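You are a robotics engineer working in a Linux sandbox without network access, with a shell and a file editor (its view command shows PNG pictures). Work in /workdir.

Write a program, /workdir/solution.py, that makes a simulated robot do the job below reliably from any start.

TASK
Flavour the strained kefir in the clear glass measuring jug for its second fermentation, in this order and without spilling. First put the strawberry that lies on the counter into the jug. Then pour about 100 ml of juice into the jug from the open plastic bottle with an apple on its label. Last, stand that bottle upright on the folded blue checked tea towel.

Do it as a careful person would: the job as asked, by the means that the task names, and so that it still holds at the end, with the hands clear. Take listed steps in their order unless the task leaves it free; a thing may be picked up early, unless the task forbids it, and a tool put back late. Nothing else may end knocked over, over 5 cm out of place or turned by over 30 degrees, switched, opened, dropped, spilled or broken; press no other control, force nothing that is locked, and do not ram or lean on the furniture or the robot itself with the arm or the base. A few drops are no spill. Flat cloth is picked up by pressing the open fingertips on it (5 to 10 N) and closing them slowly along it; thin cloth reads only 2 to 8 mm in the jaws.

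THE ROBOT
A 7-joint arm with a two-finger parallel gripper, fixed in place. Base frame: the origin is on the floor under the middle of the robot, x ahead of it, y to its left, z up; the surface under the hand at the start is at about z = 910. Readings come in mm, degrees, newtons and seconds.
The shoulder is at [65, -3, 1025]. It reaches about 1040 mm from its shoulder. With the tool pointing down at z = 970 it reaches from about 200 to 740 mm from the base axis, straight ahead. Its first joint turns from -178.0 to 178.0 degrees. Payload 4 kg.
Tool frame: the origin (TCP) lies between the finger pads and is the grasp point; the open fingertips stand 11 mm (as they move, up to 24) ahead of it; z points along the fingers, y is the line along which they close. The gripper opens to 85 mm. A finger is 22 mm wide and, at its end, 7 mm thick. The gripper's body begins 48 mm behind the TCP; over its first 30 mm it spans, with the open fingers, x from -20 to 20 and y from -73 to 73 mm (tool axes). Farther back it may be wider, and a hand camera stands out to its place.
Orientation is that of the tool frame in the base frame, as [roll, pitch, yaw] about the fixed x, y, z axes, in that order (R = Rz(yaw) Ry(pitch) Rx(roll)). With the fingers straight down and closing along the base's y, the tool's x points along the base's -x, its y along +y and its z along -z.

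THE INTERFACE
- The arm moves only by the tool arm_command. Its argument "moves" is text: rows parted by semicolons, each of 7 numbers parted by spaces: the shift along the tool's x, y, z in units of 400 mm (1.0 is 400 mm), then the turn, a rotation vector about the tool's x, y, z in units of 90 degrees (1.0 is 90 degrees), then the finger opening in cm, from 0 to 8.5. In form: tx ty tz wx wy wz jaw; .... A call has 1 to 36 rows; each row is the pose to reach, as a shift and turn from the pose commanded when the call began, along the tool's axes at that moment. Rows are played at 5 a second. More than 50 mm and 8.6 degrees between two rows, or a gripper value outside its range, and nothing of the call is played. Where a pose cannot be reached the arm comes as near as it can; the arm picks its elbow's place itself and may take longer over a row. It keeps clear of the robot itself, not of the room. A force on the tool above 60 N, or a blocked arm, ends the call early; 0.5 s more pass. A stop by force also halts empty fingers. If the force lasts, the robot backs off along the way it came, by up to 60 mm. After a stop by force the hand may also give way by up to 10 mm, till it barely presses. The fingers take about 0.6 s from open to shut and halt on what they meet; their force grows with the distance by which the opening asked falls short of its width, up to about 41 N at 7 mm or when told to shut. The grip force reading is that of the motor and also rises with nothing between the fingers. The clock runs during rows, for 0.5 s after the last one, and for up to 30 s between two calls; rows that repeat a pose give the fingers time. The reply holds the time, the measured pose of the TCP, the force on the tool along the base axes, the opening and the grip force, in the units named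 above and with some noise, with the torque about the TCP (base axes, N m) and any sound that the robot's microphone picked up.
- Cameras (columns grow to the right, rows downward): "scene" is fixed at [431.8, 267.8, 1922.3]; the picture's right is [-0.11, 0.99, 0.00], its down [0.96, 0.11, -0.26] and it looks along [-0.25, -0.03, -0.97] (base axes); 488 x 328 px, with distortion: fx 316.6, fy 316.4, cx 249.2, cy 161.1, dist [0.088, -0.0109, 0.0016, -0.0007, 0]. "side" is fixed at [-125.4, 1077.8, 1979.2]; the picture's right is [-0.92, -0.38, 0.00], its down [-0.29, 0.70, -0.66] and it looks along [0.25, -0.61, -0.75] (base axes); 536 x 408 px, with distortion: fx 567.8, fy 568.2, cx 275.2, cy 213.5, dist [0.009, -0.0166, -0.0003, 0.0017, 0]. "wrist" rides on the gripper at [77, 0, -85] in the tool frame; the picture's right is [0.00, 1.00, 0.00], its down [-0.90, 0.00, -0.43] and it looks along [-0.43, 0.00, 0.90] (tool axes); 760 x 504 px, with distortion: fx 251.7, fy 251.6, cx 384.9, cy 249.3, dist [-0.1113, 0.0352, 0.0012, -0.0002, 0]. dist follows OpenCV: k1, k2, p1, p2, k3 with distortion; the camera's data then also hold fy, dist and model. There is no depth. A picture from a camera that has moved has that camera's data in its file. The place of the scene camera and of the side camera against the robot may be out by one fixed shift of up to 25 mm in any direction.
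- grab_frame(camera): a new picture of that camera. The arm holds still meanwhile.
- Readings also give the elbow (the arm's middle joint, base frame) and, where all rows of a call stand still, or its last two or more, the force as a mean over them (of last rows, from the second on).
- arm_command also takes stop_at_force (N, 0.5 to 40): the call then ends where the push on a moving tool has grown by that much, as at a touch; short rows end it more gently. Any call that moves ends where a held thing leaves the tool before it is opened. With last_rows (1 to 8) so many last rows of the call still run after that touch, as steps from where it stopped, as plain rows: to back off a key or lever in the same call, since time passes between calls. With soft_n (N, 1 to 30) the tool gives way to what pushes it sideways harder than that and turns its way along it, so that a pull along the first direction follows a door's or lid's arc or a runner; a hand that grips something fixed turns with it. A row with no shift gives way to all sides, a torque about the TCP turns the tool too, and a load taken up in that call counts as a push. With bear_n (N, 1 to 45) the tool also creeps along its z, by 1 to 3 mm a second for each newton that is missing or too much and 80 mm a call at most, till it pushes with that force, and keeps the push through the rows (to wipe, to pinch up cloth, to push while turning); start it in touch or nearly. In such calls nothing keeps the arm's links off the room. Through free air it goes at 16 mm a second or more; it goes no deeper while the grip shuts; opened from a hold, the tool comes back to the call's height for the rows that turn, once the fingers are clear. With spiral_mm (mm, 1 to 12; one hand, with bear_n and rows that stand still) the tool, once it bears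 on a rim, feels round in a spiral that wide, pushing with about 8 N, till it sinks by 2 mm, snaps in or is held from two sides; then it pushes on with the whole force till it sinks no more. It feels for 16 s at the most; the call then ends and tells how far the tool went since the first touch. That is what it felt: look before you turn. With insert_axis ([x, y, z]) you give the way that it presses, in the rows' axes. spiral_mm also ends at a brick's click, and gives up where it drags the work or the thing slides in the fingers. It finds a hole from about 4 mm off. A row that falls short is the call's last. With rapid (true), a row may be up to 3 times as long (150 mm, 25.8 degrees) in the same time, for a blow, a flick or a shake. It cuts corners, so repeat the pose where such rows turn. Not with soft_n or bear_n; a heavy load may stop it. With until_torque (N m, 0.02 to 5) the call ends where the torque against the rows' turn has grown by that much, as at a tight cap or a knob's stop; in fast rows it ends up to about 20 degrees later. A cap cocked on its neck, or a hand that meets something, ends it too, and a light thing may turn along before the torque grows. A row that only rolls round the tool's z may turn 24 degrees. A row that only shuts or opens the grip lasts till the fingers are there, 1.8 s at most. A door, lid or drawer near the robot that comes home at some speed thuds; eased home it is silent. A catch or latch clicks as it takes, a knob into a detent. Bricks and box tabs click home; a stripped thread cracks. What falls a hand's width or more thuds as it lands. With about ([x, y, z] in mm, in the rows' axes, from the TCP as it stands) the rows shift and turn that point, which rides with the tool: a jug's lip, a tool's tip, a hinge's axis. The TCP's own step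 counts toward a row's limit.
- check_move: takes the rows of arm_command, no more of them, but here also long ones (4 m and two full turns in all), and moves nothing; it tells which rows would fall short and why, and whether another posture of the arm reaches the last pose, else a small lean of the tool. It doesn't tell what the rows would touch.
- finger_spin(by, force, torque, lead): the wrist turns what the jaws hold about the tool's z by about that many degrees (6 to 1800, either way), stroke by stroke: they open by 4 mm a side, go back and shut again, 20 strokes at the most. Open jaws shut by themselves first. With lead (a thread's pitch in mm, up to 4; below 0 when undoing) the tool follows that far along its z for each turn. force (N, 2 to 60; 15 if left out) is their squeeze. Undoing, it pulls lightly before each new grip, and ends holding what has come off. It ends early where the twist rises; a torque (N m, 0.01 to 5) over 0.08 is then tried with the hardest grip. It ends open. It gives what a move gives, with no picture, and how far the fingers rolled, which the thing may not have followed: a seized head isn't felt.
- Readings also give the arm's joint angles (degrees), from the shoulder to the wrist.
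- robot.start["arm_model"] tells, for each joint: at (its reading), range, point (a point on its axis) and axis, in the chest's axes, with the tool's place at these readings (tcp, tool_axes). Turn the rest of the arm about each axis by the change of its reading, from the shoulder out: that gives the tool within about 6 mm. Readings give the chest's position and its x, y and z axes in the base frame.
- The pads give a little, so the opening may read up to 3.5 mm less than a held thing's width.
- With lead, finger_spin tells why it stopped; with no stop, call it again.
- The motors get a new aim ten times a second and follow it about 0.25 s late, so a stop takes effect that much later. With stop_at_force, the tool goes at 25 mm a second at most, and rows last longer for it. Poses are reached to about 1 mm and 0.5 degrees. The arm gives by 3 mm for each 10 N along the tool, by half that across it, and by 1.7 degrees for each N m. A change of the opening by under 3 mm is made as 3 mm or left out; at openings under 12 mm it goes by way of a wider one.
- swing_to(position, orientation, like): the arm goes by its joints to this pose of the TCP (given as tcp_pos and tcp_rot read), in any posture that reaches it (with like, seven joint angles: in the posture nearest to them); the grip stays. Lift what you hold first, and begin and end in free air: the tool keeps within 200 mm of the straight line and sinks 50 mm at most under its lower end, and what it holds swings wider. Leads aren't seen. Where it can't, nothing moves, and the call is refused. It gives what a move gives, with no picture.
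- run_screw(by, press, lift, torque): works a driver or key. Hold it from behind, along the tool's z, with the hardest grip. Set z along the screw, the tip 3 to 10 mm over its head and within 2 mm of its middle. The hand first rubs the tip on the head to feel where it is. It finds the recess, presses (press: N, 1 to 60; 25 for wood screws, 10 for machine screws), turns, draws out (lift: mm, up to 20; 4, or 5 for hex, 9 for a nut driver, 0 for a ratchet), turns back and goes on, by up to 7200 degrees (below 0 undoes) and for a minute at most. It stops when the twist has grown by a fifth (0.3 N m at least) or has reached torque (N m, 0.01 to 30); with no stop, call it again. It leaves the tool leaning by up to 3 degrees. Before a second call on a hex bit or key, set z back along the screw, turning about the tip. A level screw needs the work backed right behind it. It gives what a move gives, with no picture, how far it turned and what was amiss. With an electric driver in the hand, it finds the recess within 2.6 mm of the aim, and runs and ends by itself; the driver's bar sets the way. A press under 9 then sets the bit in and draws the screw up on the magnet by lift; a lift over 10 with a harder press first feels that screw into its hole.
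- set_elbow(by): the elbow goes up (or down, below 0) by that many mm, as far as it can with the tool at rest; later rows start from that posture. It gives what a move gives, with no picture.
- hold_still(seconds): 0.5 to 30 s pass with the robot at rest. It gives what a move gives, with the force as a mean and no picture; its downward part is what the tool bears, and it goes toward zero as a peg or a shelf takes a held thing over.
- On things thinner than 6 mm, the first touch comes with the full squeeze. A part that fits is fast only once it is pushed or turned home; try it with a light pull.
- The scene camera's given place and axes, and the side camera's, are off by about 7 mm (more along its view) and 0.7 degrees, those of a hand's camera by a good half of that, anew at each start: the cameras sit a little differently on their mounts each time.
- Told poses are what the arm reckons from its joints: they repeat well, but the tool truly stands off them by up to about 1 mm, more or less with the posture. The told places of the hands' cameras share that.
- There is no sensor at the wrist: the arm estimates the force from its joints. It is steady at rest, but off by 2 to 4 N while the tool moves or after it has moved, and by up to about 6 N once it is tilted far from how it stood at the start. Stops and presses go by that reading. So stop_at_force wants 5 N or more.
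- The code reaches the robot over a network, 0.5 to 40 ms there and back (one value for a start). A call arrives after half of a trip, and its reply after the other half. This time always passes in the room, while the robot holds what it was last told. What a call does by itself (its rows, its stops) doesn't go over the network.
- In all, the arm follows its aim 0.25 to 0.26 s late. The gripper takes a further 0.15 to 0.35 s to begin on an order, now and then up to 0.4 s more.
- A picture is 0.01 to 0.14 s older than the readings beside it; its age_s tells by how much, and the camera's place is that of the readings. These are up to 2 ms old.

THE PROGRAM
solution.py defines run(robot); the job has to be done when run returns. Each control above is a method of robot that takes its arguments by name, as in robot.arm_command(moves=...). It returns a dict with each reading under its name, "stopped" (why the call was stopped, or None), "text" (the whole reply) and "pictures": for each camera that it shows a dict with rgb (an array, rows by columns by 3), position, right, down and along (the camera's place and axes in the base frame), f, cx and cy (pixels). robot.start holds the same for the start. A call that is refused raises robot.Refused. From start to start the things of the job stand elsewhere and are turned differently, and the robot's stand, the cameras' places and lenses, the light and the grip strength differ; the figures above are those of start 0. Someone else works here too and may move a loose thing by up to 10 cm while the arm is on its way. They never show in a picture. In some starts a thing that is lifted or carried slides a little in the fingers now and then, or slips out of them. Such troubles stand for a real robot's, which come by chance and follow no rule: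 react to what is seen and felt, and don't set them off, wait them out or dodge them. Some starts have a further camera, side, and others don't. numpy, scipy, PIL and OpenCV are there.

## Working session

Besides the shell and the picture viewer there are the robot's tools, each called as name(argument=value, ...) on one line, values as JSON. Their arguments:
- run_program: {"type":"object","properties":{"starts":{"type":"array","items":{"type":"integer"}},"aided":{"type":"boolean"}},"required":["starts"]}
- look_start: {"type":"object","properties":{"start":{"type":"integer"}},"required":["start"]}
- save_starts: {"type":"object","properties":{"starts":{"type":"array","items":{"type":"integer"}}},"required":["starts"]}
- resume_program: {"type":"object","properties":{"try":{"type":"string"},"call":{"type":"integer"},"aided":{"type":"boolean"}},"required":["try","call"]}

Start 0 reads:
clock: 0.0
tcp_pos: [243.1, 287.6, 1216.9]
tcp_rot: [-180.0, 0.0, 180.0]
wrist_force: [0.0, 0.0, 0.0]
moment: [0.0, 0.0, 0.0]
gripper_width: 85.2
grip_force: 0.0
joint angles: [60.2, 5.0, 3.3, 69.8, -0.3, 105.3, 123.0]
elbow: [82.9, 30.0, 1443.8]
chest position: [-0.1, -0.1, 1024.8]
chest axes: [[1.0, 0.0, 0.0], [0.0, 1.0, 0.0], [0.0, 0.0, 1.0]]
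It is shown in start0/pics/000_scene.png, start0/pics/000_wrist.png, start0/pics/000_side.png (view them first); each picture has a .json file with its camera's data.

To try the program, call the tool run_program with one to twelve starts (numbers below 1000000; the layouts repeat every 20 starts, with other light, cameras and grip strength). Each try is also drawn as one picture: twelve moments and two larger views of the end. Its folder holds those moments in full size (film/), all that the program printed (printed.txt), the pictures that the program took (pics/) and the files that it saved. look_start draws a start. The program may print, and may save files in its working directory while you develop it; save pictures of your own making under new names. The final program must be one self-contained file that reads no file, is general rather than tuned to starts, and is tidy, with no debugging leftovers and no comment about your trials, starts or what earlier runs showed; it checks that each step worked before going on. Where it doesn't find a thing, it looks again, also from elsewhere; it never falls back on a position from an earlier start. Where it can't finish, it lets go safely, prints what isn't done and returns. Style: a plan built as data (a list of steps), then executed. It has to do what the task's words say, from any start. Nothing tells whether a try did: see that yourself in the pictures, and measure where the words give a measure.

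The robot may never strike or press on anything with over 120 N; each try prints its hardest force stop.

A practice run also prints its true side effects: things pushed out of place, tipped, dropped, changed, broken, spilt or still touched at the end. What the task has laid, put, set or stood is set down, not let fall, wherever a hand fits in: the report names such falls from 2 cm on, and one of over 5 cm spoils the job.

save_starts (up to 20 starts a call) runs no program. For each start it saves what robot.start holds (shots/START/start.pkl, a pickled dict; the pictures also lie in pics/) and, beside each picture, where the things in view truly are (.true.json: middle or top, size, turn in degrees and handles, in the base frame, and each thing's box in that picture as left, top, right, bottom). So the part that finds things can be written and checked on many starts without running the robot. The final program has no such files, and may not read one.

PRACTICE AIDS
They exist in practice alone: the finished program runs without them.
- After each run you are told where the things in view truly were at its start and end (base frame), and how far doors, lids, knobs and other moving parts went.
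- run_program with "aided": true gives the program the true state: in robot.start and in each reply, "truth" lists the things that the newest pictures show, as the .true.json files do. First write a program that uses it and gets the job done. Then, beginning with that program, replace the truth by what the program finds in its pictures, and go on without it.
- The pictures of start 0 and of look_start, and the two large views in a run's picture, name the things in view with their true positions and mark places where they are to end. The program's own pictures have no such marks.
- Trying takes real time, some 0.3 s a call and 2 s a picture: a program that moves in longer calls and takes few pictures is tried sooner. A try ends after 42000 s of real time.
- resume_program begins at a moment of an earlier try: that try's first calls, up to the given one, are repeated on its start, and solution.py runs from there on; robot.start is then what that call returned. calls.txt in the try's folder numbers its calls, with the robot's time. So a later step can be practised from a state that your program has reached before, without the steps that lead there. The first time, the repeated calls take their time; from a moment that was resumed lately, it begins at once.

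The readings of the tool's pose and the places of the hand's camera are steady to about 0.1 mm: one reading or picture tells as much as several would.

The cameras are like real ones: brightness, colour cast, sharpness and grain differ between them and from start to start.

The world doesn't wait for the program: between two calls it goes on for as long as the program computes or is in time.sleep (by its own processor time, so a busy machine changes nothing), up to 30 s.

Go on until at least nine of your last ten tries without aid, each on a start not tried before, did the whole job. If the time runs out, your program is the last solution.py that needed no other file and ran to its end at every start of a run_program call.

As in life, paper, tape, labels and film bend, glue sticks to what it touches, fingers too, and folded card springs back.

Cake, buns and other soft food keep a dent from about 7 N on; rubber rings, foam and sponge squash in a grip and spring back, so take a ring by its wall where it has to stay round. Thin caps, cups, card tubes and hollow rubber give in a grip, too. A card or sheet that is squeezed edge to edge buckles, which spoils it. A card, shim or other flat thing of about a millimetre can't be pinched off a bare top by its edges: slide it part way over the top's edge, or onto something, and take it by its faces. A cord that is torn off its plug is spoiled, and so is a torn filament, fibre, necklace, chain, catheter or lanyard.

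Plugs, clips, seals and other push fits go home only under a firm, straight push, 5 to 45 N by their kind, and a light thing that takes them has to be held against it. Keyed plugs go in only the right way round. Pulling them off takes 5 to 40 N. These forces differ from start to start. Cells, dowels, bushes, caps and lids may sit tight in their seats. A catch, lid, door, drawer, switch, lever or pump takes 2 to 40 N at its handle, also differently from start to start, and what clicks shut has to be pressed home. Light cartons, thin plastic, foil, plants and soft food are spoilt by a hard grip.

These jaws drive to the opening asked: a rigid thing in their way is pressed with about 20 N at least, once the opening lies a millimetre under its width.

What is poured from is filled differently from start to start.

```bash
cd /workdir; ls -laR . | head -50; cat start0/pics/*.json; nproc; free -g; python3 -c "import cv2, scipy, numpy; print(cv2.__version__, scipy.__version__, numpy.__version__)"; python3 --version; pip list 2>/dev/null
```

```text
.:
total 16
drwxr-xr-x  4 agent agent 4096 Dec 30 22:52 .
drwxr-xr-x 22 root  root  4096 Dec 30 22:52 ..
drwxr-xr-x  2 agent agent 4096 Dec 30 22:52 pics
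drwxr-xr-x  3 agent agent 4096 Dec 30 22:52 start0

./pics:
total 8
drwxr-xr-x 2 agent agent 4096 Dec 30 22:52 .
drwxr-xr-x 4 agent agent 4096 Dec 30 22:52 ..

./start0:
total 12
drwxr-xr-x 3 agent agent 4096 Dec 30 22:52 .
drwxr-xr-x 4 agent agent 4096 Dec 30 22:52 ..
drwxr-xr-x 2 agent agent 4096 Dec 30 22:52 pics

./start0/pics:
total 1344
drwxr-xr-x 2 agent agent   4096 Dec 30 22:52 .
drwxr-xr-x 3 agent agent   4096 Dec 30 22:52 ..
-rw-r--r-- 1 agent agent    273 Jan  1  1970 000_scene.json
-rw-r--r-- 1 agent agent 275185 Jan  1  1970 000_scene.png
-rw-r--r-- 1 agent agent    275 Jan  1  1970 000_side.json
-rw-r--r-- 1 agent agent 403261 Jan  1  1970 000_side.png
-rw-r--r-- 1 agent agent    274 Jan  1  1970 000_wrist.json
-rw-r--r-- 1 agent agent 668873 Jan  1  1970 000_wrist.png
{"position": [431.8, 267.8, 1922.3], "right": [-0.1114, 0.9938, 0.0], "down": [0.9606, 0.1077, -0.2561], "along": [-0.2545, -0.0285, -0.9667], "f": 316.6, "cx": 249.2, "cy": 161.1, "fy": 316.4, "dist": [0.088, -0.0109, 0.0016, -0.0007, 0], "model": "radial", "age_s": 0.05}{"position": [-125.4, 1077.8, 1979.2], "right": [-0.9248, -0.3804, 0.0], "down": [-0.286, 0.6955, -0.6592], "along": [0.2507, -0.6096, -0.752], "f": 567.8, "cx": 275.2, "cy": 213.5, "fy": 568.2, "dist": [0.009, -0.0166, -0.0003, 0.0017, 0], "model": "radial", "age_s": 0.025}{"position": [165.0, 287.8, 1302.1], "right": [0.0002, 1.0, -0.0002], "down": [0.9033, -0.0002, 0.4291], "along": [0.4291, -0.0002, -0.9033], "f": 251.7, "cx": 384.9, "cy": 249.3, "fy": 251.6, "dist": [-0.1113, 0.0352, 0.0012, -0.0002, 0], "model": "radial", "age_s": 0.053}2
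               total        used        free      shared  buff/cache   available
Mem:               3           0           3           0           0           3
Swap:              0           0           0
4.12.0 1.16.1 2.3.5
Python 3.13.15
```

View /workdir/start0/pics/000_scene.png

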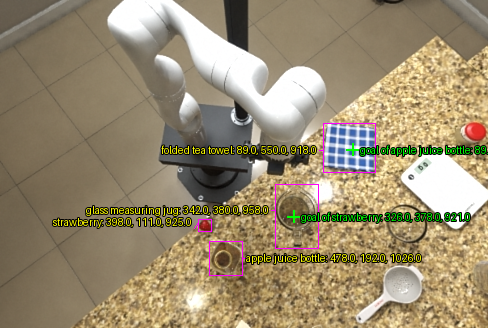

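View /workdir/start0/pics/000_wrist.png

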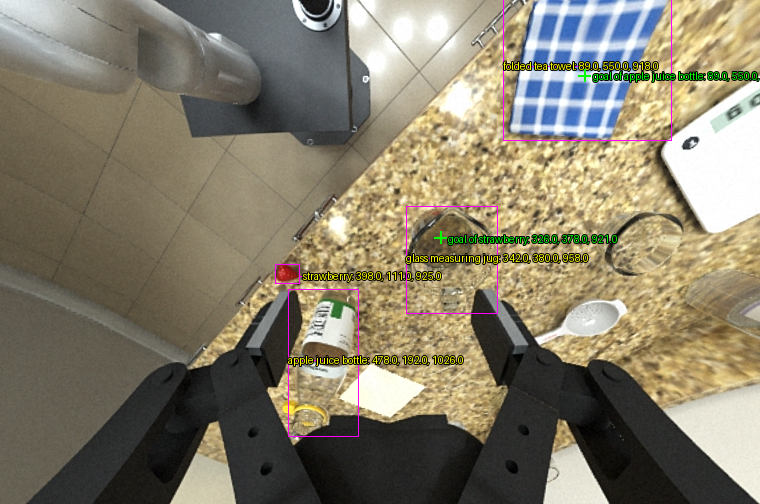

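View /workdir/start0/pics/000_side.png

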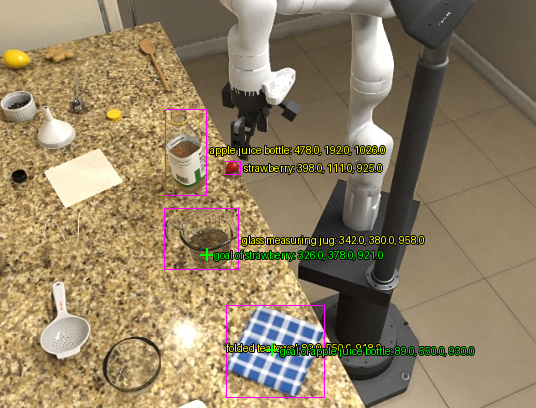

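save_starts(starts=[0,1,2,3,4,5,6,7,8,9,10,11,12,13,14,15,16,17,18,19])

```text
shots/0: start.pkl, pics/000_scene.true.json, pics/000_wrist.true.json, pics/000_side.true.json
shots/1: start.pkl, pics/000_scene.true.json, pics/000_wrist.true.json, pics/000_side.true.json
shots/2: start.pkl, pics/000_scene.true.json, pics/000_wrist.true.json, pics/000_side.true.json
shots/3: start.pkl, pics/000_scene.true.json, pics/000_wrist.true.json, pics/000_side.true.json
shots/4: start.pkl, pics/000_scene.true.json, pics/000_wrist.true.json, pics/000_side.true.json
shots/5: start.pkl, pics/000_scene.true.json, pics/000_wrist.true.json, pics/000_side.true.json
shots/6: start.pkl, pics/000_scene.true.json, pics/000_wrist.true.json, pics/000_side.true.json
shots/7: start.pkl, pics/000_scene.true.json, pics/000_wrist.true.json, pics/000_side.true.json
shots/8: start.pkl, pics/000_scene.true.json, pics/000_wrist.true.json, pics/000_side.true.json
shots/9: start.pkl, pics/000_scene.true.json, pics/000_wrist.true.json, pics/000_side.true.json
shots/10: start.pkl, pics/000_scene.true.json, pics/000_wrist.true.json, pics/000_side.true.json
shots/11: start.pkl, pics/000_scene.true.json, pics/000_wrist.true.json, pics/000_side.true.json
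shots/12: start.pkl, pics/000_scene.true.json, pics/000_wrist.true.json, pics/000_side.true.json
shots/13: start.pkl, pics/000_scene.true.json, pics/000_wrist.true.json, pics/000_side.true.json
shots/14: start.pkl, pics/000_scene.true.json, pics/000_wrist.true.json, pics/000_side.true.json
shots/15: start.pkl, pics/000_scene.true.json, pics/000_wrist.true.json, pics/000_side.true.json
shots/16: start.pkl, pics/000_scene.true.json, pics/000_wrist.true.json, pics/000_side.true.json
shots/17: start.pkl, pics/000_scene.true.json, pics/000_wrist.true.json, pics/000_side.true.json
shots/18: start.pkl, pics/000_scene.true.json, pics/000_wrist.true.json, pics/000_side.true.json
shots/19: start.pkl, pics/000_scene.true.json, pics/000_wrist.true.json, pics/000_side.true.json
```

```bash
cd /workdir; ls shots/0 shots/0/pics; cat shots/0/pics/*.true.json; python3 -c "
import pickle
d=pickle.load(open('shots/0/start.pkl','rb'))
for k,v in d.items():
    if k=='pictures':
        for c,p in v.items(): print(c,{a:(b if a!='rgb' else b.shape) for a,b in p.items()})
    else: print(k,v)
"
```

```text
shots/0:
pics
start.pkl

shots/0/pics:
000_scene.json
000_scene.png
000_scene.true.json
000_side.json
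000_side.png
000_side.true.json
000_wrist.json
000_wrist.png
000_wrist.true.json
{"time_s": 0.0, "things": [{"name": "strawberry", "centre": [398.0, 111.0, 925.0], "size": [39.0, 34.0, 29.0], "yaw": -117.0, "tilt": 0, "foot_top_z": [910.0, 939.0], "box": [198, 219, 211, 231]}, {"name": "glass measuring jug", "centre": [342.0, 380.0, 958.0], "size": [181.0, 124.0, 96.0], "yaw": 7.0, "tilt": 0, "foot_top_z": [910.0, 1006.0], "handles": [[426.0, 390.0, 964.0]], "box": [275, 184, 318, 248]}, {"name": "apple juice bottle", "centre": [478.0, 192.0, 1026.0], "size": [74.0, 74.0, 233.0], "yaw": 70.0, "tilt": 0, "foot_top_z": [910.0, 1143.0], "box": [209, 241, 242, 275]}, {"name": "folded tea towel", "centre": [89.0, 550.0, 918.0], "size": [158.0, 164.0, 17.0], "yaw": -1.0, "tilt": 0, "foot_top_z": [909.0, 927.0], "box": [323, 123, 375, 172]}]}{"time_s": 0.0, "things": [{"name": "strawberry", "centre": [398.0, 111.0, 925.0], "size": [39.0, 34.0, 29.0], "yaw": -117.0, "tilt": 0, "foot_top_z": [910.0, 939.0], "box": [225, 161, 240, 174]}, {"name": "glass measuring jug", "centre": [342.0, 380.0, 958.0], "size": [181.0, 124.0, 96.0], "yaw": 7.0, "tilt": 0, "foot_top_z": [910.0, 1006.0], "handles": [[426.0, 390.0, 964.0]], "box": [164, 208, 238, 269]}, {"name": "apple juice bottle", "centre": [478.0, 192.0, 1026.0], "size": [74.0, 74.0, 233.0], "yaw": 70.0, "tilt": 0, "foot_top_z": [910.0, 1143.0], "box": [165, 109, 206, 195]}, {"name": "folded tea towel", "centre": [89.0, 550.0, 918.0], "size": [158.0, 164.0, 17.0], "yaw": -1.0, "tilt": 0, "foot_top_z": [909.0, 927.0], "box": [226, 305, 324, 397]}]}{"time_s": 0.0, "things": [{"name": "strawberry", "centre": [398.0, 111.0, 925.0], "size": [39.0, 34.0, 29.0], "yaw": -117.0, "tilt": 0, "foot_top_z": [910.0, 939.0], "box": [275, 264, 299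, 283]}, {"name": "glass measuring jug", "centre": [342.0, 380.0, 958.0], "size": [181.0, 124.0, 96.0], "yaw": 7.0, "tilt": 0, "foot_top_z": [910.0, 1006.0], "handles": [[426.0, 390.0, 964.0]], "box": [406, 206, 497, 313]}, {"name": "apple juice bottle", "centre": [478.0, 192.0, 1026.0], "size": [74.0, 74.0, 233.0], "yaw": 70.0, "tilt": 0, "foot_top_z": [910.0, 1143.0], "box": [288, 289, 358, 436]}, {"name": "folded tea towel", "centre": [89.0, 550.0, 918.0], "size": [158.0, 164.0, 17.0], "yaw": -1.0, "tilt": 0, "foot_top_z": [909.0, 927.0], "box": [503, -12, 671, 140]}]}stopped None
text clock: 0.0
tcp_pos: [243.1, 287.6, 1216.9]
tcp_rot: [-180.0, 0.0, 180.0]
wrist_force: [0.0, 0.0, 0.0]
moment: [0.0, 0.0, 0.0]
gripper_width: 85.2
grip_force: 0.0
joint angles: [60.2, 5.0, 3.3, 69.8, -0.3, 105.3, 123.0]
elbow: [82.9, 30.0, 1443.8]
chest position: [-0.1, -0.1, 1024.8]
chest axes: [[1.0, 0.0, 0.0], [0.0, 1.0, 0.0], [0.0, 0.0, 1.0]]
clock 0.0
tcp_pos [243.1, 287.6, 1216.9]
tcp_rot [-180.0, 0.0, 180.0]
wrist_force [0.0, 0.0, 0.0]
moment [0.0, 0.0, 0.0]
gripper_width 85.2
grip_force 0.0
joint angles [60.2, 5.0, 3.3, 69.8, -0.3, 105.3, 123.0]
elbow [82.9, 30.0, 1443.8]
chest position [-0.1, -0.1, 1024.8]
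chest axes [[1.0, 0.0, 0.0], [0.0, 1.0, 0.0], [0.0, 0.0, 1.0]]
scene {'position': array([ 431.8,  267.8, 1922.3]), 'right': array([-0.1114,  0.9938,  0.    ]), 'down': array([ 0.9606,  0.1077, -0.2561]), 'along': array([-0.2545, -0.0285, -0.9667]), 'f': 316.6, 'cx': 249.2, 'cy': 161.1, 'fy': 316.4, 'dist': array([ 0.088 , -0.0109,  0.0016, -0.0007,  0.    ]), 'model': 'radial', 'age_s': 0.05, 'rgb': (328, 488, 3)}
wrist {'position': array([ 165. ,  287.8, 1302.1]), 'right': array([ 2.e-04,  1.e+00, -2.e-04]), 'down': array([ 9.033e-01, -2.000e-04,  4.291e-01]), 'along': array([ 4.291e-01, -2.000e-04, -9.033e-01]), 'f': 251.7, 'cx': 384.9, 'cy': 249.3, 'fy': 251.6, 'dist': array([-0.1113,  0.0352,  0.0012, -0.0002,  0.    ]), 'model': 'radial', 'age_s': 0.053, 'rgb': (504, 760, 3)}
side {'position': array([-125.4, 1077.8, 1979.2]), 'right': array([-0.9248, -0.3804,  0.    ]), 'down': array([-0.286 ,  0.6955, -0.6592]), 'along': array([ 0.2507, -0.6096, -0.752 ]), 'f': 567.8, 'cx': 275.2, 'cy': 213.5, 'fy': 568.2, 'dist': array([ 0.009 , -0.0166, -0.0003,  0.0017,  0.    ]), 'model': 'radial', 'age_s': 0.025, 'rgb': (408, 536, 3)}
arm_model {'at': [60.22, 5.03, 3.35, 69.75, -0.29, 105.26, 123.02], 'range': [[-175.0, 175.0], [-126.0, 126.0], [-175.0, 175.0], [2.0, 145.0], [-175.0, 175.0], [-117.0, 117.0], [-175.0, 175.0]], 'point': [[60.0, 0.0, -128.4], [64.7, -2.7, 0.0], [79.4, 10.2, 209.6], [83.2, 29.7, 419.1], [187.5, 201.8, 473.8], [243.1, 287.5, 501.6], [242.9, 287.5, 334.2]], 'axis': [[0.0, 0.0, 1.0], [-0.8679, 0.4967, 0.0], [-0.0436, -0.0761, -0.9961], [-0.8375, 0.5464, -0.0051], [-0.5261, -0.8089, -0.2625], [-0.8383, 0.5453, -0.0002], [0.0002, 0.0008, 1.0]], 'slides': [False, False, False, False, False, False, False], 'tcp': [242.9, 287.4, 192.1], 'tool_axes': [[-1.0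, 0.0003, 0.0002], [0.0003, 1.0, -0.0008], [-0.0002, -0.0008, -1.0]]}
```

```bash
cd /workdir; python3 -c "
import pickle,json,glob,numpy as np
for s in range(20):
    d=pickle.load(open(f'shots/{s}/start.pkl','rb'))
    print('==',s,d['tcp_pos'],d['tcp_rot'],d['joint angles'],d['chest position'], list(d['pictures']))
    for c,p in d['pictures'].items(): print('   ',c,p['position'],p['along'],p['f'],p['rgb'].shape)
    seen={}
    for c in d['pictures']:
        for t in json.load(open(f'shots/{s}/pics/000_{c}.true.json'))['things']:
            seen.setdefault(t['name'],[t,[]])[1].append(c)
    for n,(t,cs) in seen.items(): print('   ',n,t['centre'],t['size'],t['yaw'],t['tilt'],t['foot_top_z'],t.get('handles',''),cs)
"
```

```text
== 0 [243.1, 287.6, 1216.9] [-180.0, 0.0, 180.0] [60.2, 5.0, 3.3, 69.8, -0.3, 105.3, 123.0] [-0.1, -0.1, 1024.8] ['scene', 'wrist', 'side']
    scene [ 431.8  267.8 1922.3] [-0.2545 -0.0285 -0.9667] 316.6 (328, 488, 3)
    wrist [ 165.   287.8 1302.1] [ 4.291e-01 -2.000e-04 -9.033e-01] 251.7 (504, 760, 3)
    side [-125.4 1077.8 1979.2] [ 0.2507 -0.6096 -0.752 ] 567.8 (408, 536, 3)
    strawberry [398.0, 111.0, 925.0] [39.0, 34.0, 29.0] -117.0 0 [910.0, 939.0]  ['scene', 'wrist', 'side']
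    glass measuring jug [342.0, 380.0, 958.0] [181.0, 124.0, 96.0] 7.0 0 [910.0, 1006.0] [[426.0, 390.0, 964.0]] ['scene', 'wrist', 'side']
    apple juice bottle [478.0, 192.0, 1026.0] [74.0, 74.0, 233.0] 70.0 0 [910.0, 1143.0]  ['scene', 'wrist', 'side']
    folded tea towel [89.0, 550.0, 918.0] [158.0, 164.0, 17.0] -1.0 0 [909.0, 927.0]  ['scene', 'wrist', 'side']
== 1 [406.6, 183.3, 1217.3] [180.0, 0.0, -179.9] [12.4, 13.9, -22.5, 60.0, 5.5, 107.1, 147.4] [0.1, -0.1, 1024.8] ['scene', 'wrist', 'side']
    scene [ 584.3  322.5 1999.5] [-0.2687 -0.1258 -0.955 ] 413.1 (328, 488, 3)
    wrist [ 328.5  182.4 1302.2] [ 4.292e-01  1.000e-04 -9.032e-01] 251.7 (504, 760, 3)
    side [ 639.9 -413.4 1703.9] [-0.2791  0.6719 -0.6861] 421.5 (408, 536, 3)
    strawberry [600.0, 177.0, 925.0] [39.0, 34.0, 29.0] 17.0 0 [910.0, 939.0]  ['scene', 'wrist', 'side']
    glass measuring jug [412.0, 259.0, 958.0] [181.0, 124.0, 96.0] 77.0 0 [910.0, 1006.0] [[432.0, 342.0, 964.0]] ['scene', 'wrist', 'side']
    apple juice bottle [604.0, -57.0, 1026.0] [74.0, 74.0, 233.0] 8.0 0 [910.0, 1143.0]  ['scene', 'wrist', 'side']
    folded tea towel [202.0, 540.0, 918.0] [158.0, 164.0, 17.0] 85.0 0 [909.0, 927.0]  ['scene', 'wrist', 'side']
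== 2 [373.4, 43.2, 1217.0] [-179.9, 0.0, 179.9] [112.7, -17.7, 78.1, 74.9, 18.3, 108.1, 150.6] [-0.1, -0.1, 1024.8] ['scene', 'wrist', 'side']
    scene [ 512.3  -70.8 2010.3] [-0.1261 -0.0375 -0.9913] 401.7 (328, 488, 3)
    wrist [ 296.7   44.  1302.1] [ 0.4293 -0.0034 -0.9031] 251.7 (504, 760, 3)
    side [ 765.8 -641.8 1736.8] [-0.4205  0.527  -0.7385] 461.4 (408, 536, 3)
    strawberry [381.0, -1.0, 925.0] [39.0, 34.0, 29.0] 106.0 0 [910.0, 939.0]  ['scene', 'wrist', 'side']
    glass measuring jug [610.0, -92.0, 958.0] [181.0, 124.0, 96.0] -66.0 0 [910.0, 1006.0] [[644.0, -169.0, 964.0]] ['scene', 'wrist', 'side']
    apple juice bottle [513.0, -448.0, 1026.0] [74.0, 74.0, 233.0] 41.0 0 [910.0, 1143.0]  ['scene', 'wrist', 'side']
    folded tea towel [439.0, 194.0, 918.0] [158.0, 164.0, 17.0] -116.0 0 [909.0, 927.0]  ['scene', 'wrist', 'side']
== 3 [375.3, 26.2, 1217.4] [180.0, 0.1, -180.0] [109.0, -17.3, 78.2, 74.9, 17.9, 107.9, 154.3] [0.0, 0.1, 1024.9] ['scene', 'wrist', 'side']
    scene [ 305.4  412.7 2038. ] [ 0.0042 -0.2563 -0.9666] 376.7 (328, 488, 3)
    wrist [ 298.1   27.2 1302.3] [ 4.318e-01  9.000e-04 -9.020e-01] 251.7 (504, 760, 3)
    side [-330.7 1080.6 1738.6] [ 0.4635 -0.6966 -0.5476] 567.8 (408, 536, 3)
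    strawberry [713.0, 109.0, 925.0] [39.0, 34.0, 29.0] 33.0 0 [910.0, 939.0]  ['scene', 'wrist', 'side']
    glass measuring jug [375.0, 264.0, 958.0] [181.0, 124.0, 96.0] 150.0 0 [910.0, 1006.0] [[302.0, 307.0, 964.0]] ['scene', 'wrist', 'side']
    apple juice bottle [755.0, -11.0, 1026.0] [74.0, 74.0, 233.0] 52.0 0 [910.0, 1143.0]  ['scene', 'wrist', 'side']
    folded tea towel [132.0, 453.0, 918.0] [158.0, 164.0, 17.0] 36.0 0 [909.0, 927.0]  ['scene', 'wrist', 'side']
== 4 [375.6, 29.9, 1239.0] [179.9, 0.1, 180.0] [117.4, -22.4, 75.0, 69.7, 23.8, 114.3, 146.6] [-0.0, 0.1, 1024.8] ['scene', 'wrist', 'side']
    scene [ 446.2  109.  2295.1] [-0.0572  0.0771 -0.9954] 437.5 (328, 488, 3)
    wrist [ 297.8   29.5 1323.8] [ 0.4328 -0.     -0.9015] 251.7 (504, 760, 3)
    side [-442.1  603.  1878.6] [ 0.6645 -0.2957 -0.6863] 567.8 (408, 536, 3)
    strawberry [541.0, -33.0, 925.0] [39.0, 34.0, 29.0] -160.0 0 [910.0, 939.0]  ['scene', 'wrist', 'side']
    glass measuring jug [515.0, 359.0, 958.0] [181.0, 124.0, 96.0] 80.0 0 [910.0, 1006.0] [[529.0, 443.0, 964.0]] ['scene', 'wrist', 'side']
    apple juice bottle [610.0, 106.0, 1026.0] [74.0, 74.0, 233.0] -57.0 0 [910.0, 1143.0]  ['scene', 'wrist', 'side']
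    folded tea towel [227.0, 393.0, 918.0] [158.0, 164.0, 17.0] -35.0 0 [909.0, 927.0]  ['scene', 'wrist', 'side']
== 5 [333.9, 315.9, 1217.2] [180.0, 0.0, 180.0] [49.5, 16.5, 1.0, 55.2, -0.3, 108.3, 131.4] [0.0, -0.1, 1024.7] ['scene', 'wrist', 'side']
    scene [ 567.4 -138.1 2270.8] [-0.1546  0.2329 -0.9601] 437.5 (328, 488, 3)
    wrist [ 256.5  315.1 1302.1] [ 0.4302 -0.0011 -0.9028] 251.7 (504, 760, 3)
    side [  73.4 -633.6 1968. ] [ 0.2548  0.6788 -0.6887] 567.8 (408, 536, 3)
    strawberry [499.0, 21.0, 925.0] [39.0, 34.0, 29.0] -76.0 0 [910.0, 939.0]  ['scene', 'wrist', 'side']
    glass measuring jug [489.0, 225.0, 958.0] [181.0, 124.0, 96.0] -110.0 0 [910.0, 1006.0] [[460.0, 146.0, 964.0]] ['scene', 'wrist', 'side']
    apple juice bottle [637.0, -45.0, 1026.0] [74.0, 74.0, 233.0] -77.0 0 [910.0, 1143.0]  ['scene', 'wrist', 'side']
    folded tea towel [250.0, 351.0, 918.0] [158.0, 164.0, 17.0] -16.0 0 [909.0, 927.0]  ['scene', 'wrist', 'side']
    small glass bowl [325.0, 636.0, 939.0] [112.0, 109.0, 59.0] -45.0 0 [910.0, 969.0]  ['scene', 'wrist', 'side']
    white plastic strainer [531.0, 592.0, 919.0] [229.0, 100.0, 36.0] -45.0 11 [878.0, 961.0] [[575.0, 548.0, 922.0]] ['scene', 'wrist', 'side']
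== 6 [340.9, 159.3, 1250.1] [180.0, 0.0, -180.0] [28.5, 4.2, -0.9, 64.4, 0.1, 111.5, 150.6] [0.0, -0.0, 1024.9] ['scene', 'wrist', 'side']
    scene [ 515.9  -47.5 2287.8] [-0.2084  0.1744 -0.9624] 404.7 (328, 488, 3)
    wrist [ 264.2  160.1 1335. ] [ 4.302e-01 -9.000e-04 -9.027e-01] 251.7 (504, 760, 3)
    side [ 159.8  798.8 1718.7] [ 0.0564 -0.6711 -0.7392] 459.3 (408, 536, 3)
    strawberry [432.0, 28.0, 925.0] [39.0, 34.0, 29.0] -162.0 0 [910.0, 939.0]  ['scene', 'wrist', 'side']
    glass measuring jug [448.0, 227.0, 958.0] [181.0, 124.0, 96.0] 130.0 0 [910.0, 1006.0] [[394.0, 292.0, 964.0]] ['scene', 'wrist', 'side']
    apple juice bottle [525.0, -32.0, 1026.0] [74.0, 74.0, 233.0] 146.0 0 [910.0, 1143.0]  ['scene', 'wrist', 'side']
    folded tea towel [185.0, 465.0, 918.0] [158.0, 164.0, 17.0] 6.0 0 [909.0, 927.0]  ['scene', 'wrist', 'side']
== 7 [358.7, 116.4, 1217.7] [179.9, 0.2, -180.0] [15.0, 2.4, -6.5, 72.6, 0.3, 104.9, 158.6] [-0.1, -0.1, 1024.9] ['scene', 'wrist', 'side']
    scene [ 613.4   70.5 1963.1] [-0.3447  0.1249 -0.9304] 271.2 (328, 488, 3)
    wrist [ 281.2  115.4 1302.4] [ 4.350e-01 -3.000e-04 -9.004e-01] 251.7 (504, 760, 3)
    side [ 381.3 -512.1 1564.4] [ 0.029   0.8634 -0.5036] 541.5 (408, 536, 3)
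    strawberry [466.0, 84.0, 925.0] [39.0, 34.0, 29.0] 24.0 0 [910.0, 939.0]  ['scene', 'wrist', 'side']
    glass measuring jug [431.0, 422.0, 958.0] [181.0, 124.0, 96.0] 56.0 0 [910.0, 1006.0] [[478.0, 492.0, 964.0]] ['scene', 'wrist', 'side']
    apple juice bottle [590.0, 1.0, 1026.0] [74.0, 74.0, 233.0] -55.0 0 [910.0, 1143.0]  ['scene', 'wrist', 'side']
    folded tea towel [113.0, 515.0, 918.0] [158.0, 164.0, 17.0] -131.0 0 [909.0, 927.0]  ['scene', 'wrist', 'side']
== 8 [167.8, -336.8, 1247.1] [180.0, 0.0, 180.0] [-55.1, 8.2, 22.4, 60.7, -3.3, 111.6, -103.9] [-0.1, -0.2, 1024.6] ['scene', 'wrist', 'side']
    scene [ 407.3 -401.2 1999.7] [-0.0623  0.3541 -0.9331] 256.8 (328, 488, 3)
    wrist [  90.7 -337.4 1331.9] [ 4.292e-01  6.000e-04 -9.032e-01] 251.7 (504, 760, 3)
    side [-140.2 -645.8 1609.1] [ 0.6663  0.5306 -0.5239] 567.8 (408, 536, 3)
    strawberry [542.0, -451.0, 925.0] [39.0, 34.0, 29.0] 67.0 0 [910.0, 939.0]  ['scene', 'wrist', 'side']
    glass measuring jug [519.0, -142.0, 958.0] [181.0, 124.0, 96.0] 72.0 0 [910.0, 1006.0] [[546.0, -61.0, 964.0]] ['scene', 'wrist', 'side']
    apple juice bottle [448.0, -430.0, 1026.0] [74.0, 74.0, 233.0] -77.0 0 [910.0, 1143.0]  ['scene', 'wrist', 'side']
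    folded tea towel [404.0, 314.0, 918.0] [158.0, 164.0, 17.0] -128.0 0 [909.0, 927.0]  ['scene', 'wrist', 'side']
== 9 [377.0, 259.5, 1217.3] [180.0, 0.0, -180.0] [38.3, 15.2, -1.2, 57.0, 0.3, 107.8, 140.6] [-0.1, -0.1, 1024.9] ['scene', 'wrist', 'side']
    scene [ 716.8  119.9 2242.1] [-0.2564  0.0964 -0.9617] 433.6 (328, 488, 3)
    wrist [ 299.6  260.2 1302.3] [ 4.305e-01 -6.000e-04 -9.026e-01] 251.7 (504, 760, 3)
    side [ 745.1 -211.  1702.3] [-0.3587  0.5543 -0.751 ] 463.5 (408, 536, 3)
    strawberry [716.0, 134.0, 925.0] [39.0, 34.0, 29.0] -141.0 0 [910.0, 939.0]  ['scene', 'wrist', 'side']
    glass measuring jug [546.0, 322.0, 958.0] [181.0, 124.0, 96.0] 15.0 0 [910.0, 1006.0] [[628.0, 344.0, 964.0]] ['scene', 'wrist', 'side']
    apple juice bottle [646.0, 189.0, 1026.0] [74.0, 74.0, 233.0] 49.0 0 [910.0, 1143.0]  ['scene', 'wrist', 'side']
    folded tea towel [328.0, 419.0, 918.0] [158.0, 164.0, 17.0] 108.0 0 [909.0, 927.0]  ['scene', 'wrist', 'side']
== 10 [108.9, 360.2, 1217.1] [-180.0, 0.0, 180.0] [83.3, 8.3, 1.6, 65.9, -0.2, 105.8, 98.2] [0.0, -0.0, 1024.8] ['scene', 'wrist', 'side']
    scene [ 302.5  467.5 1973.2] [ 0.0317 -0.2082 -0.9776] 340.7 (328, 488, 3)
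    wrist [  31.3  360.7 1302.2] [ 4.296e-01 -4.000e-04 -9.030e-01] 251.7 (504, 760, 3)
    side [ 455.4 -135.6 1822.7] [-0.1194  0.5183 -0.8468] 421.6 (408, 536, 3)
    strawberry [586.0, 95.0, 925.0] [39.0, 34.0, 29.0] 165.0 0 [910.0, 939.0]  ['scene', 'wrist', 'side']
    glass measuring jug [568.0, 434.0, 958.0] [181.0, 124.0, 96.0] 131.0 0 [910.0, 1006.0] [[512.0, 498.0, 964.0]] ['scene', 'wrist', 'side']
    apple juice bottle [600.0, 215.0, 1026.0] [74.0, 74.0, 233.0] 67.0 0 [910.0, 1143.0]  ['scene', 'wrist', 'side']
    folded tea towel [203.0, 559.0, 918.0] [158.0, 164.0, 17.0] -65.0 0 [909.0, 927.0]  ['scene', 'wrist', 'side']
== 11 [272.0, -260.3, 1217.1] [180.0, 0.0, 180.0] [-28.7, 4.1, 25.1, 71.1, -1.8, 105.2, -126.7] [-0.1, -0.0, 1024.9] ['scene', 'wrist', 'side']
    scene [ 583.7   11.  1997. ] [-0.1939 -0.0048 -0.981 ] 429.4 (328, 488, 3)
    wrist [ 194.5 -260.5 1302.1] [ 4.310e-01  8.000e-04 -9.023e-01] 251.7 (504, 760, 3)
    side [ 193.1  642.4 1715.5] [ 0.2206 -0.6366 -0.7389] 377.6 (408, 536, 3)
    strawberry [599.0, -288.0, 925.0] [39.0, 34.0, 29.0] -27.0 0 [910.0, 939.0]  ['scene', 'wrist', 'side']
    glass measuring jug [574.0, -76.0, 958.0] [181.0, 124.0, 96.0] -83.0 0 [910.0, 1006.0] [[585.0, -160.0, 964.0]] ['scene', 'wrist', 'side']
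    apple juice bottle [506.0, -325.0, 1026.0] [74.0, 74.0, 233.0] 169.0 0 [910.0, 1143.0]  ['scene', 'wrist', 'side']
    folded tea towel [454.0, 331.0, 918.0] [158.0, 164.0, 17.0] -89.0 0 [909.0, 927.0]  ['scene', 'wrist', 'side']
== 12 [289.5, 240.2, 1275.0] [180.0, 0.0, 180.0] [46.9, 7.1, 1.1, 56.1, -0.2, 116.9, 134.1] [0.0, -0.1, 1024.9] ['scene', 'wrist', 'side']
    scene [ 580.    40.7 2020.6] [-0.2453  0.1601 -0.9561] 257.2 (328, 488, 3)
    wrist [ 212.9  239.1 1359.9] [ 0.4305 -0.0013 -0.9026] 251.7 (504, 760, 3)
    side [ 932.4 -527.6 1958.7] [-0.4406  0.5854 -0.6806] 545.7 (408, 536, 3)
    strawberry [367.0, 237.0, 925.0] [39.0, 34.0, 29.0] 76.0 0 [910.0, 939.0]  ['scene', 'wrist', 'side']
    glass measuring jug [413.0, 448.0, 958.0] [181.0, 124.0, 96.0] -148.0 0 [910.0, 1006.0] [[340.0, 403.0, 964.0]] ['scene', 'wrist', 'side']
    apple juice bottle [642.0, -35.0, 1026.0] [74.0, 74.0, 233.0] 21.0 0 [910.0, 1143.0]  ['scene', 'wrist', 'side']
    folded tea towel [159.0, 617.0, 918.0] [158.0, 164.0, 17.0] -159.0 0 [909.0, 927.0]  ['scene', 'wrist', 'side']
== 13 [304.1, 221.4, 1217.1] [-179.9, 0.0, -180.0] [46.0, 3.4, 4.4, 71.5, -0.2, 105.1, 138.3] [-0.0, 0.1, 1024.7] ['scene', 'wrist', 'side']
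    scene [ 140.   450.3 2048.3] [ 0.15   -0.159  -0.9758] 265.3 (328, 488, 3)
    wrist [ 226.3  222.1 1302. ] [ 4.292e-01 -3.000e-04 -9.033e-01] 251.7 (504, 760, 3)
    side [-233.2  880.3 1660.1] [ 0.4811 -0.5483 -0.6841] 383.2 (408, 536, 3)
    strawberry [606.0, -8.0, 925.0] [39.0, 34.0, 29.0] 120.0 0 [910.0, 939.0]  ['scene', 'wrist', 'side']
    glass measuring jug [314.0, 517.0, 958.0] [181.0, 124.0, 96.0] 166.0 0 [910.0, 1006.0] [[232.0, 537.0, 964.0]] ['scene', 'wrist', 'side']
    apple juice bottle [575.0, 185.0, 1026.0] [74.0, 74.0, 233.0] -115.0 0 [910.0, 1143.0]  ['scene', 'wrist', 'side']
    folded tea towel [94.0, 633.0, 918.0] [158.0, 164.0, 17.0] 152.0 0 [909.0, 927.0]  ['scene', 'wrist', 'side']
== 14 [169.9, 336.3, 1217.2] [179.9, 0.0, 180.0] [75.4, 6.8, 4.7, 67.7, -0.6, 105.4, 109.0] [-0.0, 0.0, 1024.9] ['scene', 'wrist', 'side']
    scene [ 324.   -24.5 1917.1] [ 0.1656  0.2888 -0.9429] 437.5 (328, 488, 3)
    wrist [  92.5  336.6 1302.4] [ 0.4299  0.003  -0.9029] 251.7 (504, 760, 3)
    side [ 361.1 -734.8 1787. ] [ 0.0787  0.8293 -0.5533] 567.8 (408, 536, 3)
    strawberry [567.0, 128.0, 925.0] [39.0, 34.0, 29.0] -13.0 0 [910.0, 939.0]  ['scene', 'wrist', 'side']
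    glass measuring jug [484.0, 314.0, 958.0] [181.0, 124.0, 96.0] -163.0 0 [910.0, 1006.0] [[403.0, 289.0, 964.0]] ['scene', 'wrist', 'side']
    apple juice bottle [730.0, 140.0, 1026.0] [74.0, 74.0, 233.0] -68.0 0 [910.0, 1143.0]  ['scene', 'wrist', 'side']
    folded tea towel [308.0, 487.0, 918.0] [158.0, 164.0, 17.0] 14.0 0 [909.0, 927.0]  ['scene', 'wrist', 'side']
== 15 [414.9, 198.9, 1216.7] [-179.9, 0.0, -179.8] [17.9, 15.8, -17.5, 57.2, 5.0, 107.7, 146.8] [0.1, 0.0, 1024.8] ['scene', 'wrist', 'side']
    scene [ 592.5  202.1 2238.2] [-0.169   0.0515 -0.9843] 437.5 (328, 488, 3)
    wrist [ 334.7  199.1 1299.7] [ 0.4287  0.     -0.9034] 251.7 (504, 760, 3)
    side [ 991.7 -360.  1844.6] [-0.55    0.5463 -0.6317] 567.8 (408, 536, 3)
    strawberry [529.0, 238.0, 925.0] [39.0, 34.0, 29.0] -125.0 0 [910.0, 939.0]  ['scene', 'wrist', 'side']
    glass measuring jug [429.0, 554.0, 958.0] [181.0, 124.0, 96.0] 147.0 0 [910.0, 1006.0] [[358.0, 600.0, 964.0]] ['scene', 'wrist', 'side']
    apple juice bottle [540.0, 92.0, 1026.0] [74.0, 74.0, 233.0] 4.0 0 [910.0, 1143.0]  ['scene', 'wrist', 'side']
    folded tea towel [351.0, 299.0, 918.0] [158.0, 164.0, 17.0] 133.0 0 [909.0, 927.0]  ['scene', 'wrist', 'side']
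== 16 [185.2, 327.7, 1217.3] [180.0, 0.0, 180.0] [71.4, 6.4, 3.1, 68.1, -0.4, 105.5, 111.5] [0.1, -0.0, 1024.9] ['scene', 'wrist', 'side']
    scene [ 512.2  188.7 1896.2] [-0.2474 -0.0096 -0.9689] 315.1 (328, 488, 3)
    wrist [ 107.9  328.7 1302.5] [ 4.305e-01  1.000e-04 -9.026e-01] 251.7 (504, 760, 3)
    side [ 316.3 -417.1 1562.9] [ 0.0565  0.856  -0.5139] 567.8 (408, 536, 3)
    strawberry [316.0, 248.0, 925.0] [39.0, 34.0, 29.0] -147.0 0 [910.0, 939.0]  ['scene', 'wrist', 'side']
    glass measuring jug [519.0, 298.0, 958.0] [181.0, 124.0, 96.0] 44.0 0 [910.0, 1006.0] [[579.0, 357.0, 964.0]] ['scene', 'wrist', 'side']
    apple juice bottle [561.0, 125.0, 1026.0] [74.0, 74.0, 233.0] -62.0 0 [910.0, 1143.0]  ['scene', 'wrist', 'side']
    folded tea towel [232.0, 359.0, 918.0] [158.0, 164.0, 17.0] -32.0 0 [909.0, 927.0]  ['scene', 'wrist', 'side']
== 17 [369.4, 75.4, 1217.2] [180.0, 0.0, 179.8] [13.0, 2.0, -0.5, 73.0, 0.0, 104.9, 166.4] [0.1, -0.1, 1024.6] ['scene', 'wrist', 'side']
    scene [ 649.8  -14.  2278.5] [-0.2358  0.166  -0.9575] 391.4 (328, 488, 3)
    wrist [ 291.1   75.9 1302.5] [ 4.295e-01 -6.000e-04 -9.031e-01] 251.7 (504, 760, 3)
    side [ -37.3  593.8 1787.9] [ 0.4203 -0.4004 -0.8142] 379.2 (408, 536, 3)
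    strawberry [530.0, 77.0, 925.0] [39.0, 34.0, 29.0] 61.0 0 [910.0, 939.0]  ['scene', 'wrist', 'side']
    glass measuring jug [413.0, 348.0, 958.0] [181.0, 124.0, 96.0] 14.0 0 [910.0, 1006.0] [[495.0, 367.0, 964.0]] ['scene', 'wrist', 'side']
    apple juice bottle [700.0, 96.0, 1026.0] [74.0, 74.0, 233.0] 74.0 0 [910.0, 1143.0]  ['scene', 'wrist', 'side']
    folded tea towel [237.0, 482.0, 918.0] [158.0, 164.0, 17.0] -65.0 0 [909.0, 927.0]  ['scene', 'wrist', 'side']
== 18 [156.7, 341.8, 1251.2] [-180.0, 0.0, -179.9] [74.0, 8.8, 0.0, 58.8, 0.0, 112.4, 106.2] [-0.0, -0.1, 1024.7] ['scene', 'wrist', 'side']
    scene [ 682.     7.9 2014.7] [-0.2297  0.1727 -0.9578] 268.0 (328, 488, 3)
    wrist [  80.6  341.8 1335.7] [ 0.4335  0.002  -0.9012] 251.7 (504, 760, 3)
    side [ 773.5 -466.2 1661. ] [-0.327   0.7104 -0.6232] 464.7 (408, 536, 3)
    strawberry [701.0, 212.0, 925.0] [39.0, 34.0, 29.0] 166.0 0 [910.0, 939.0]  ['scene', 'wrist', 'side']
    glass measuring jug [585.0, 367.0, 958.0] [181.0, 124.0, 96.0] 142.0 0 [910.0, 1006.0] [[518.0, 420.0, 964.0]] ['scene', 'wrist', 'side']
    apple juice bottle [735.0, -63.0, 1026.0] [74.0, 74.0, 233.0] 159.0 0 [910.0, 1143.0]  ['scene', 'wrist', 'side']
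    folded tea towel [216.0, 485.0, 918.0] [158.0, 164.0, 17.0] 80.0 0 [909.0, 927.0]  ['scene', 'wrist', 'side']
== 19 [207.8, 313.6, 1217.4] [180.0, 0.1, -179.9] [67.8, 5.8, 3.8, 68.8, -0.4, 105.4, 116.0] [0.0, 0.1, 1024.9] ['scene', 'wrist', 'side']
    scene [  87.7  713.  2261.9] [ 0.1487 -0.3486 -0.9254] 407.2 (328, 488, 3)
    wrist [ 130.7  314.5 1302.7] [ 0.4314  0.0021 -0.9021] 251.7 (504, 760, 3)
    side [-555.8 1074.2 2255.5] [ 0.5268 -0.4522 -0.7197] 567.8 (408, 536, 3)
    strawberry [500.0, 226.0, 925.0] [39.0, 34.0, 29.0] -108.0 0 [910.0, 939.0]  ['scene', 'wrist', 'side']
    glass measuring jug [394.0, 358.0, 958.0] [181.0, 124.0, 96.0] 131.0 0 [910.0, 1006.0] [[339.0, 423.0, 964.0]] ['scene', 'wrist', 'side']
    apple juice bottle [590.0, 41.0, 1026.0] [74.0, 74.0, 233.0] -107.0 0 [910.0, 1143.0]  ['scene', 'wrist', 'side']
    folded tea towel [195.0, 571.0, 918.0] [158.0, 164.0, 17.0] 60.0 0 [909.0, 927.0]  ['scene', 'wrist', 'side']
```

```bash
cd /workdir; mkdir -p tmp; cat > mont.py <<'E'
import pickle,cv2,numpy as np,sys
def mont(ims,cols,w):
    ims=[cv2.resize(i,(w,int(i.shape[0]*w/i.shape[1])),interpolation=cv2.INTER_AREA if w<i.shape[1] else cv2.INTER_CUBIC) for i in ims]
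    h=max(i.shape[0] for i in ims)
    rows=(len(ims)+cols-1)//cols
    o=np.zeros((rows*h,cols*w,3),np.uint8)
    for k,i in enumerate(ims):
        o[k//cols*h:k//cols*h+i.shape[0],k%cols*w:k%cols*w+w]=i
    return o
if __name__=='__main__':
  for c,w in (('scene',488),('wrist',640),('side',536)):
    for part in range(2):
        ims=[]
        for s in range(part*10,part*10+10):
            d=pickle.load(open(f'shots/{s}/start.pkl','rb'))
            i=d['pictures'][c]['rgb'][:,:,::-1].copy()
            cv2.putText(i,str(s),(5,25),0,0.9,(0,0,255),2)
            ims.append(i)
        cv2.imwrite(f'tmp/m_{c}{part}.png',mont(ims,3 if c=='wrist' else 4,w))
E
python3 mont.py
```

```text
(no output)
```

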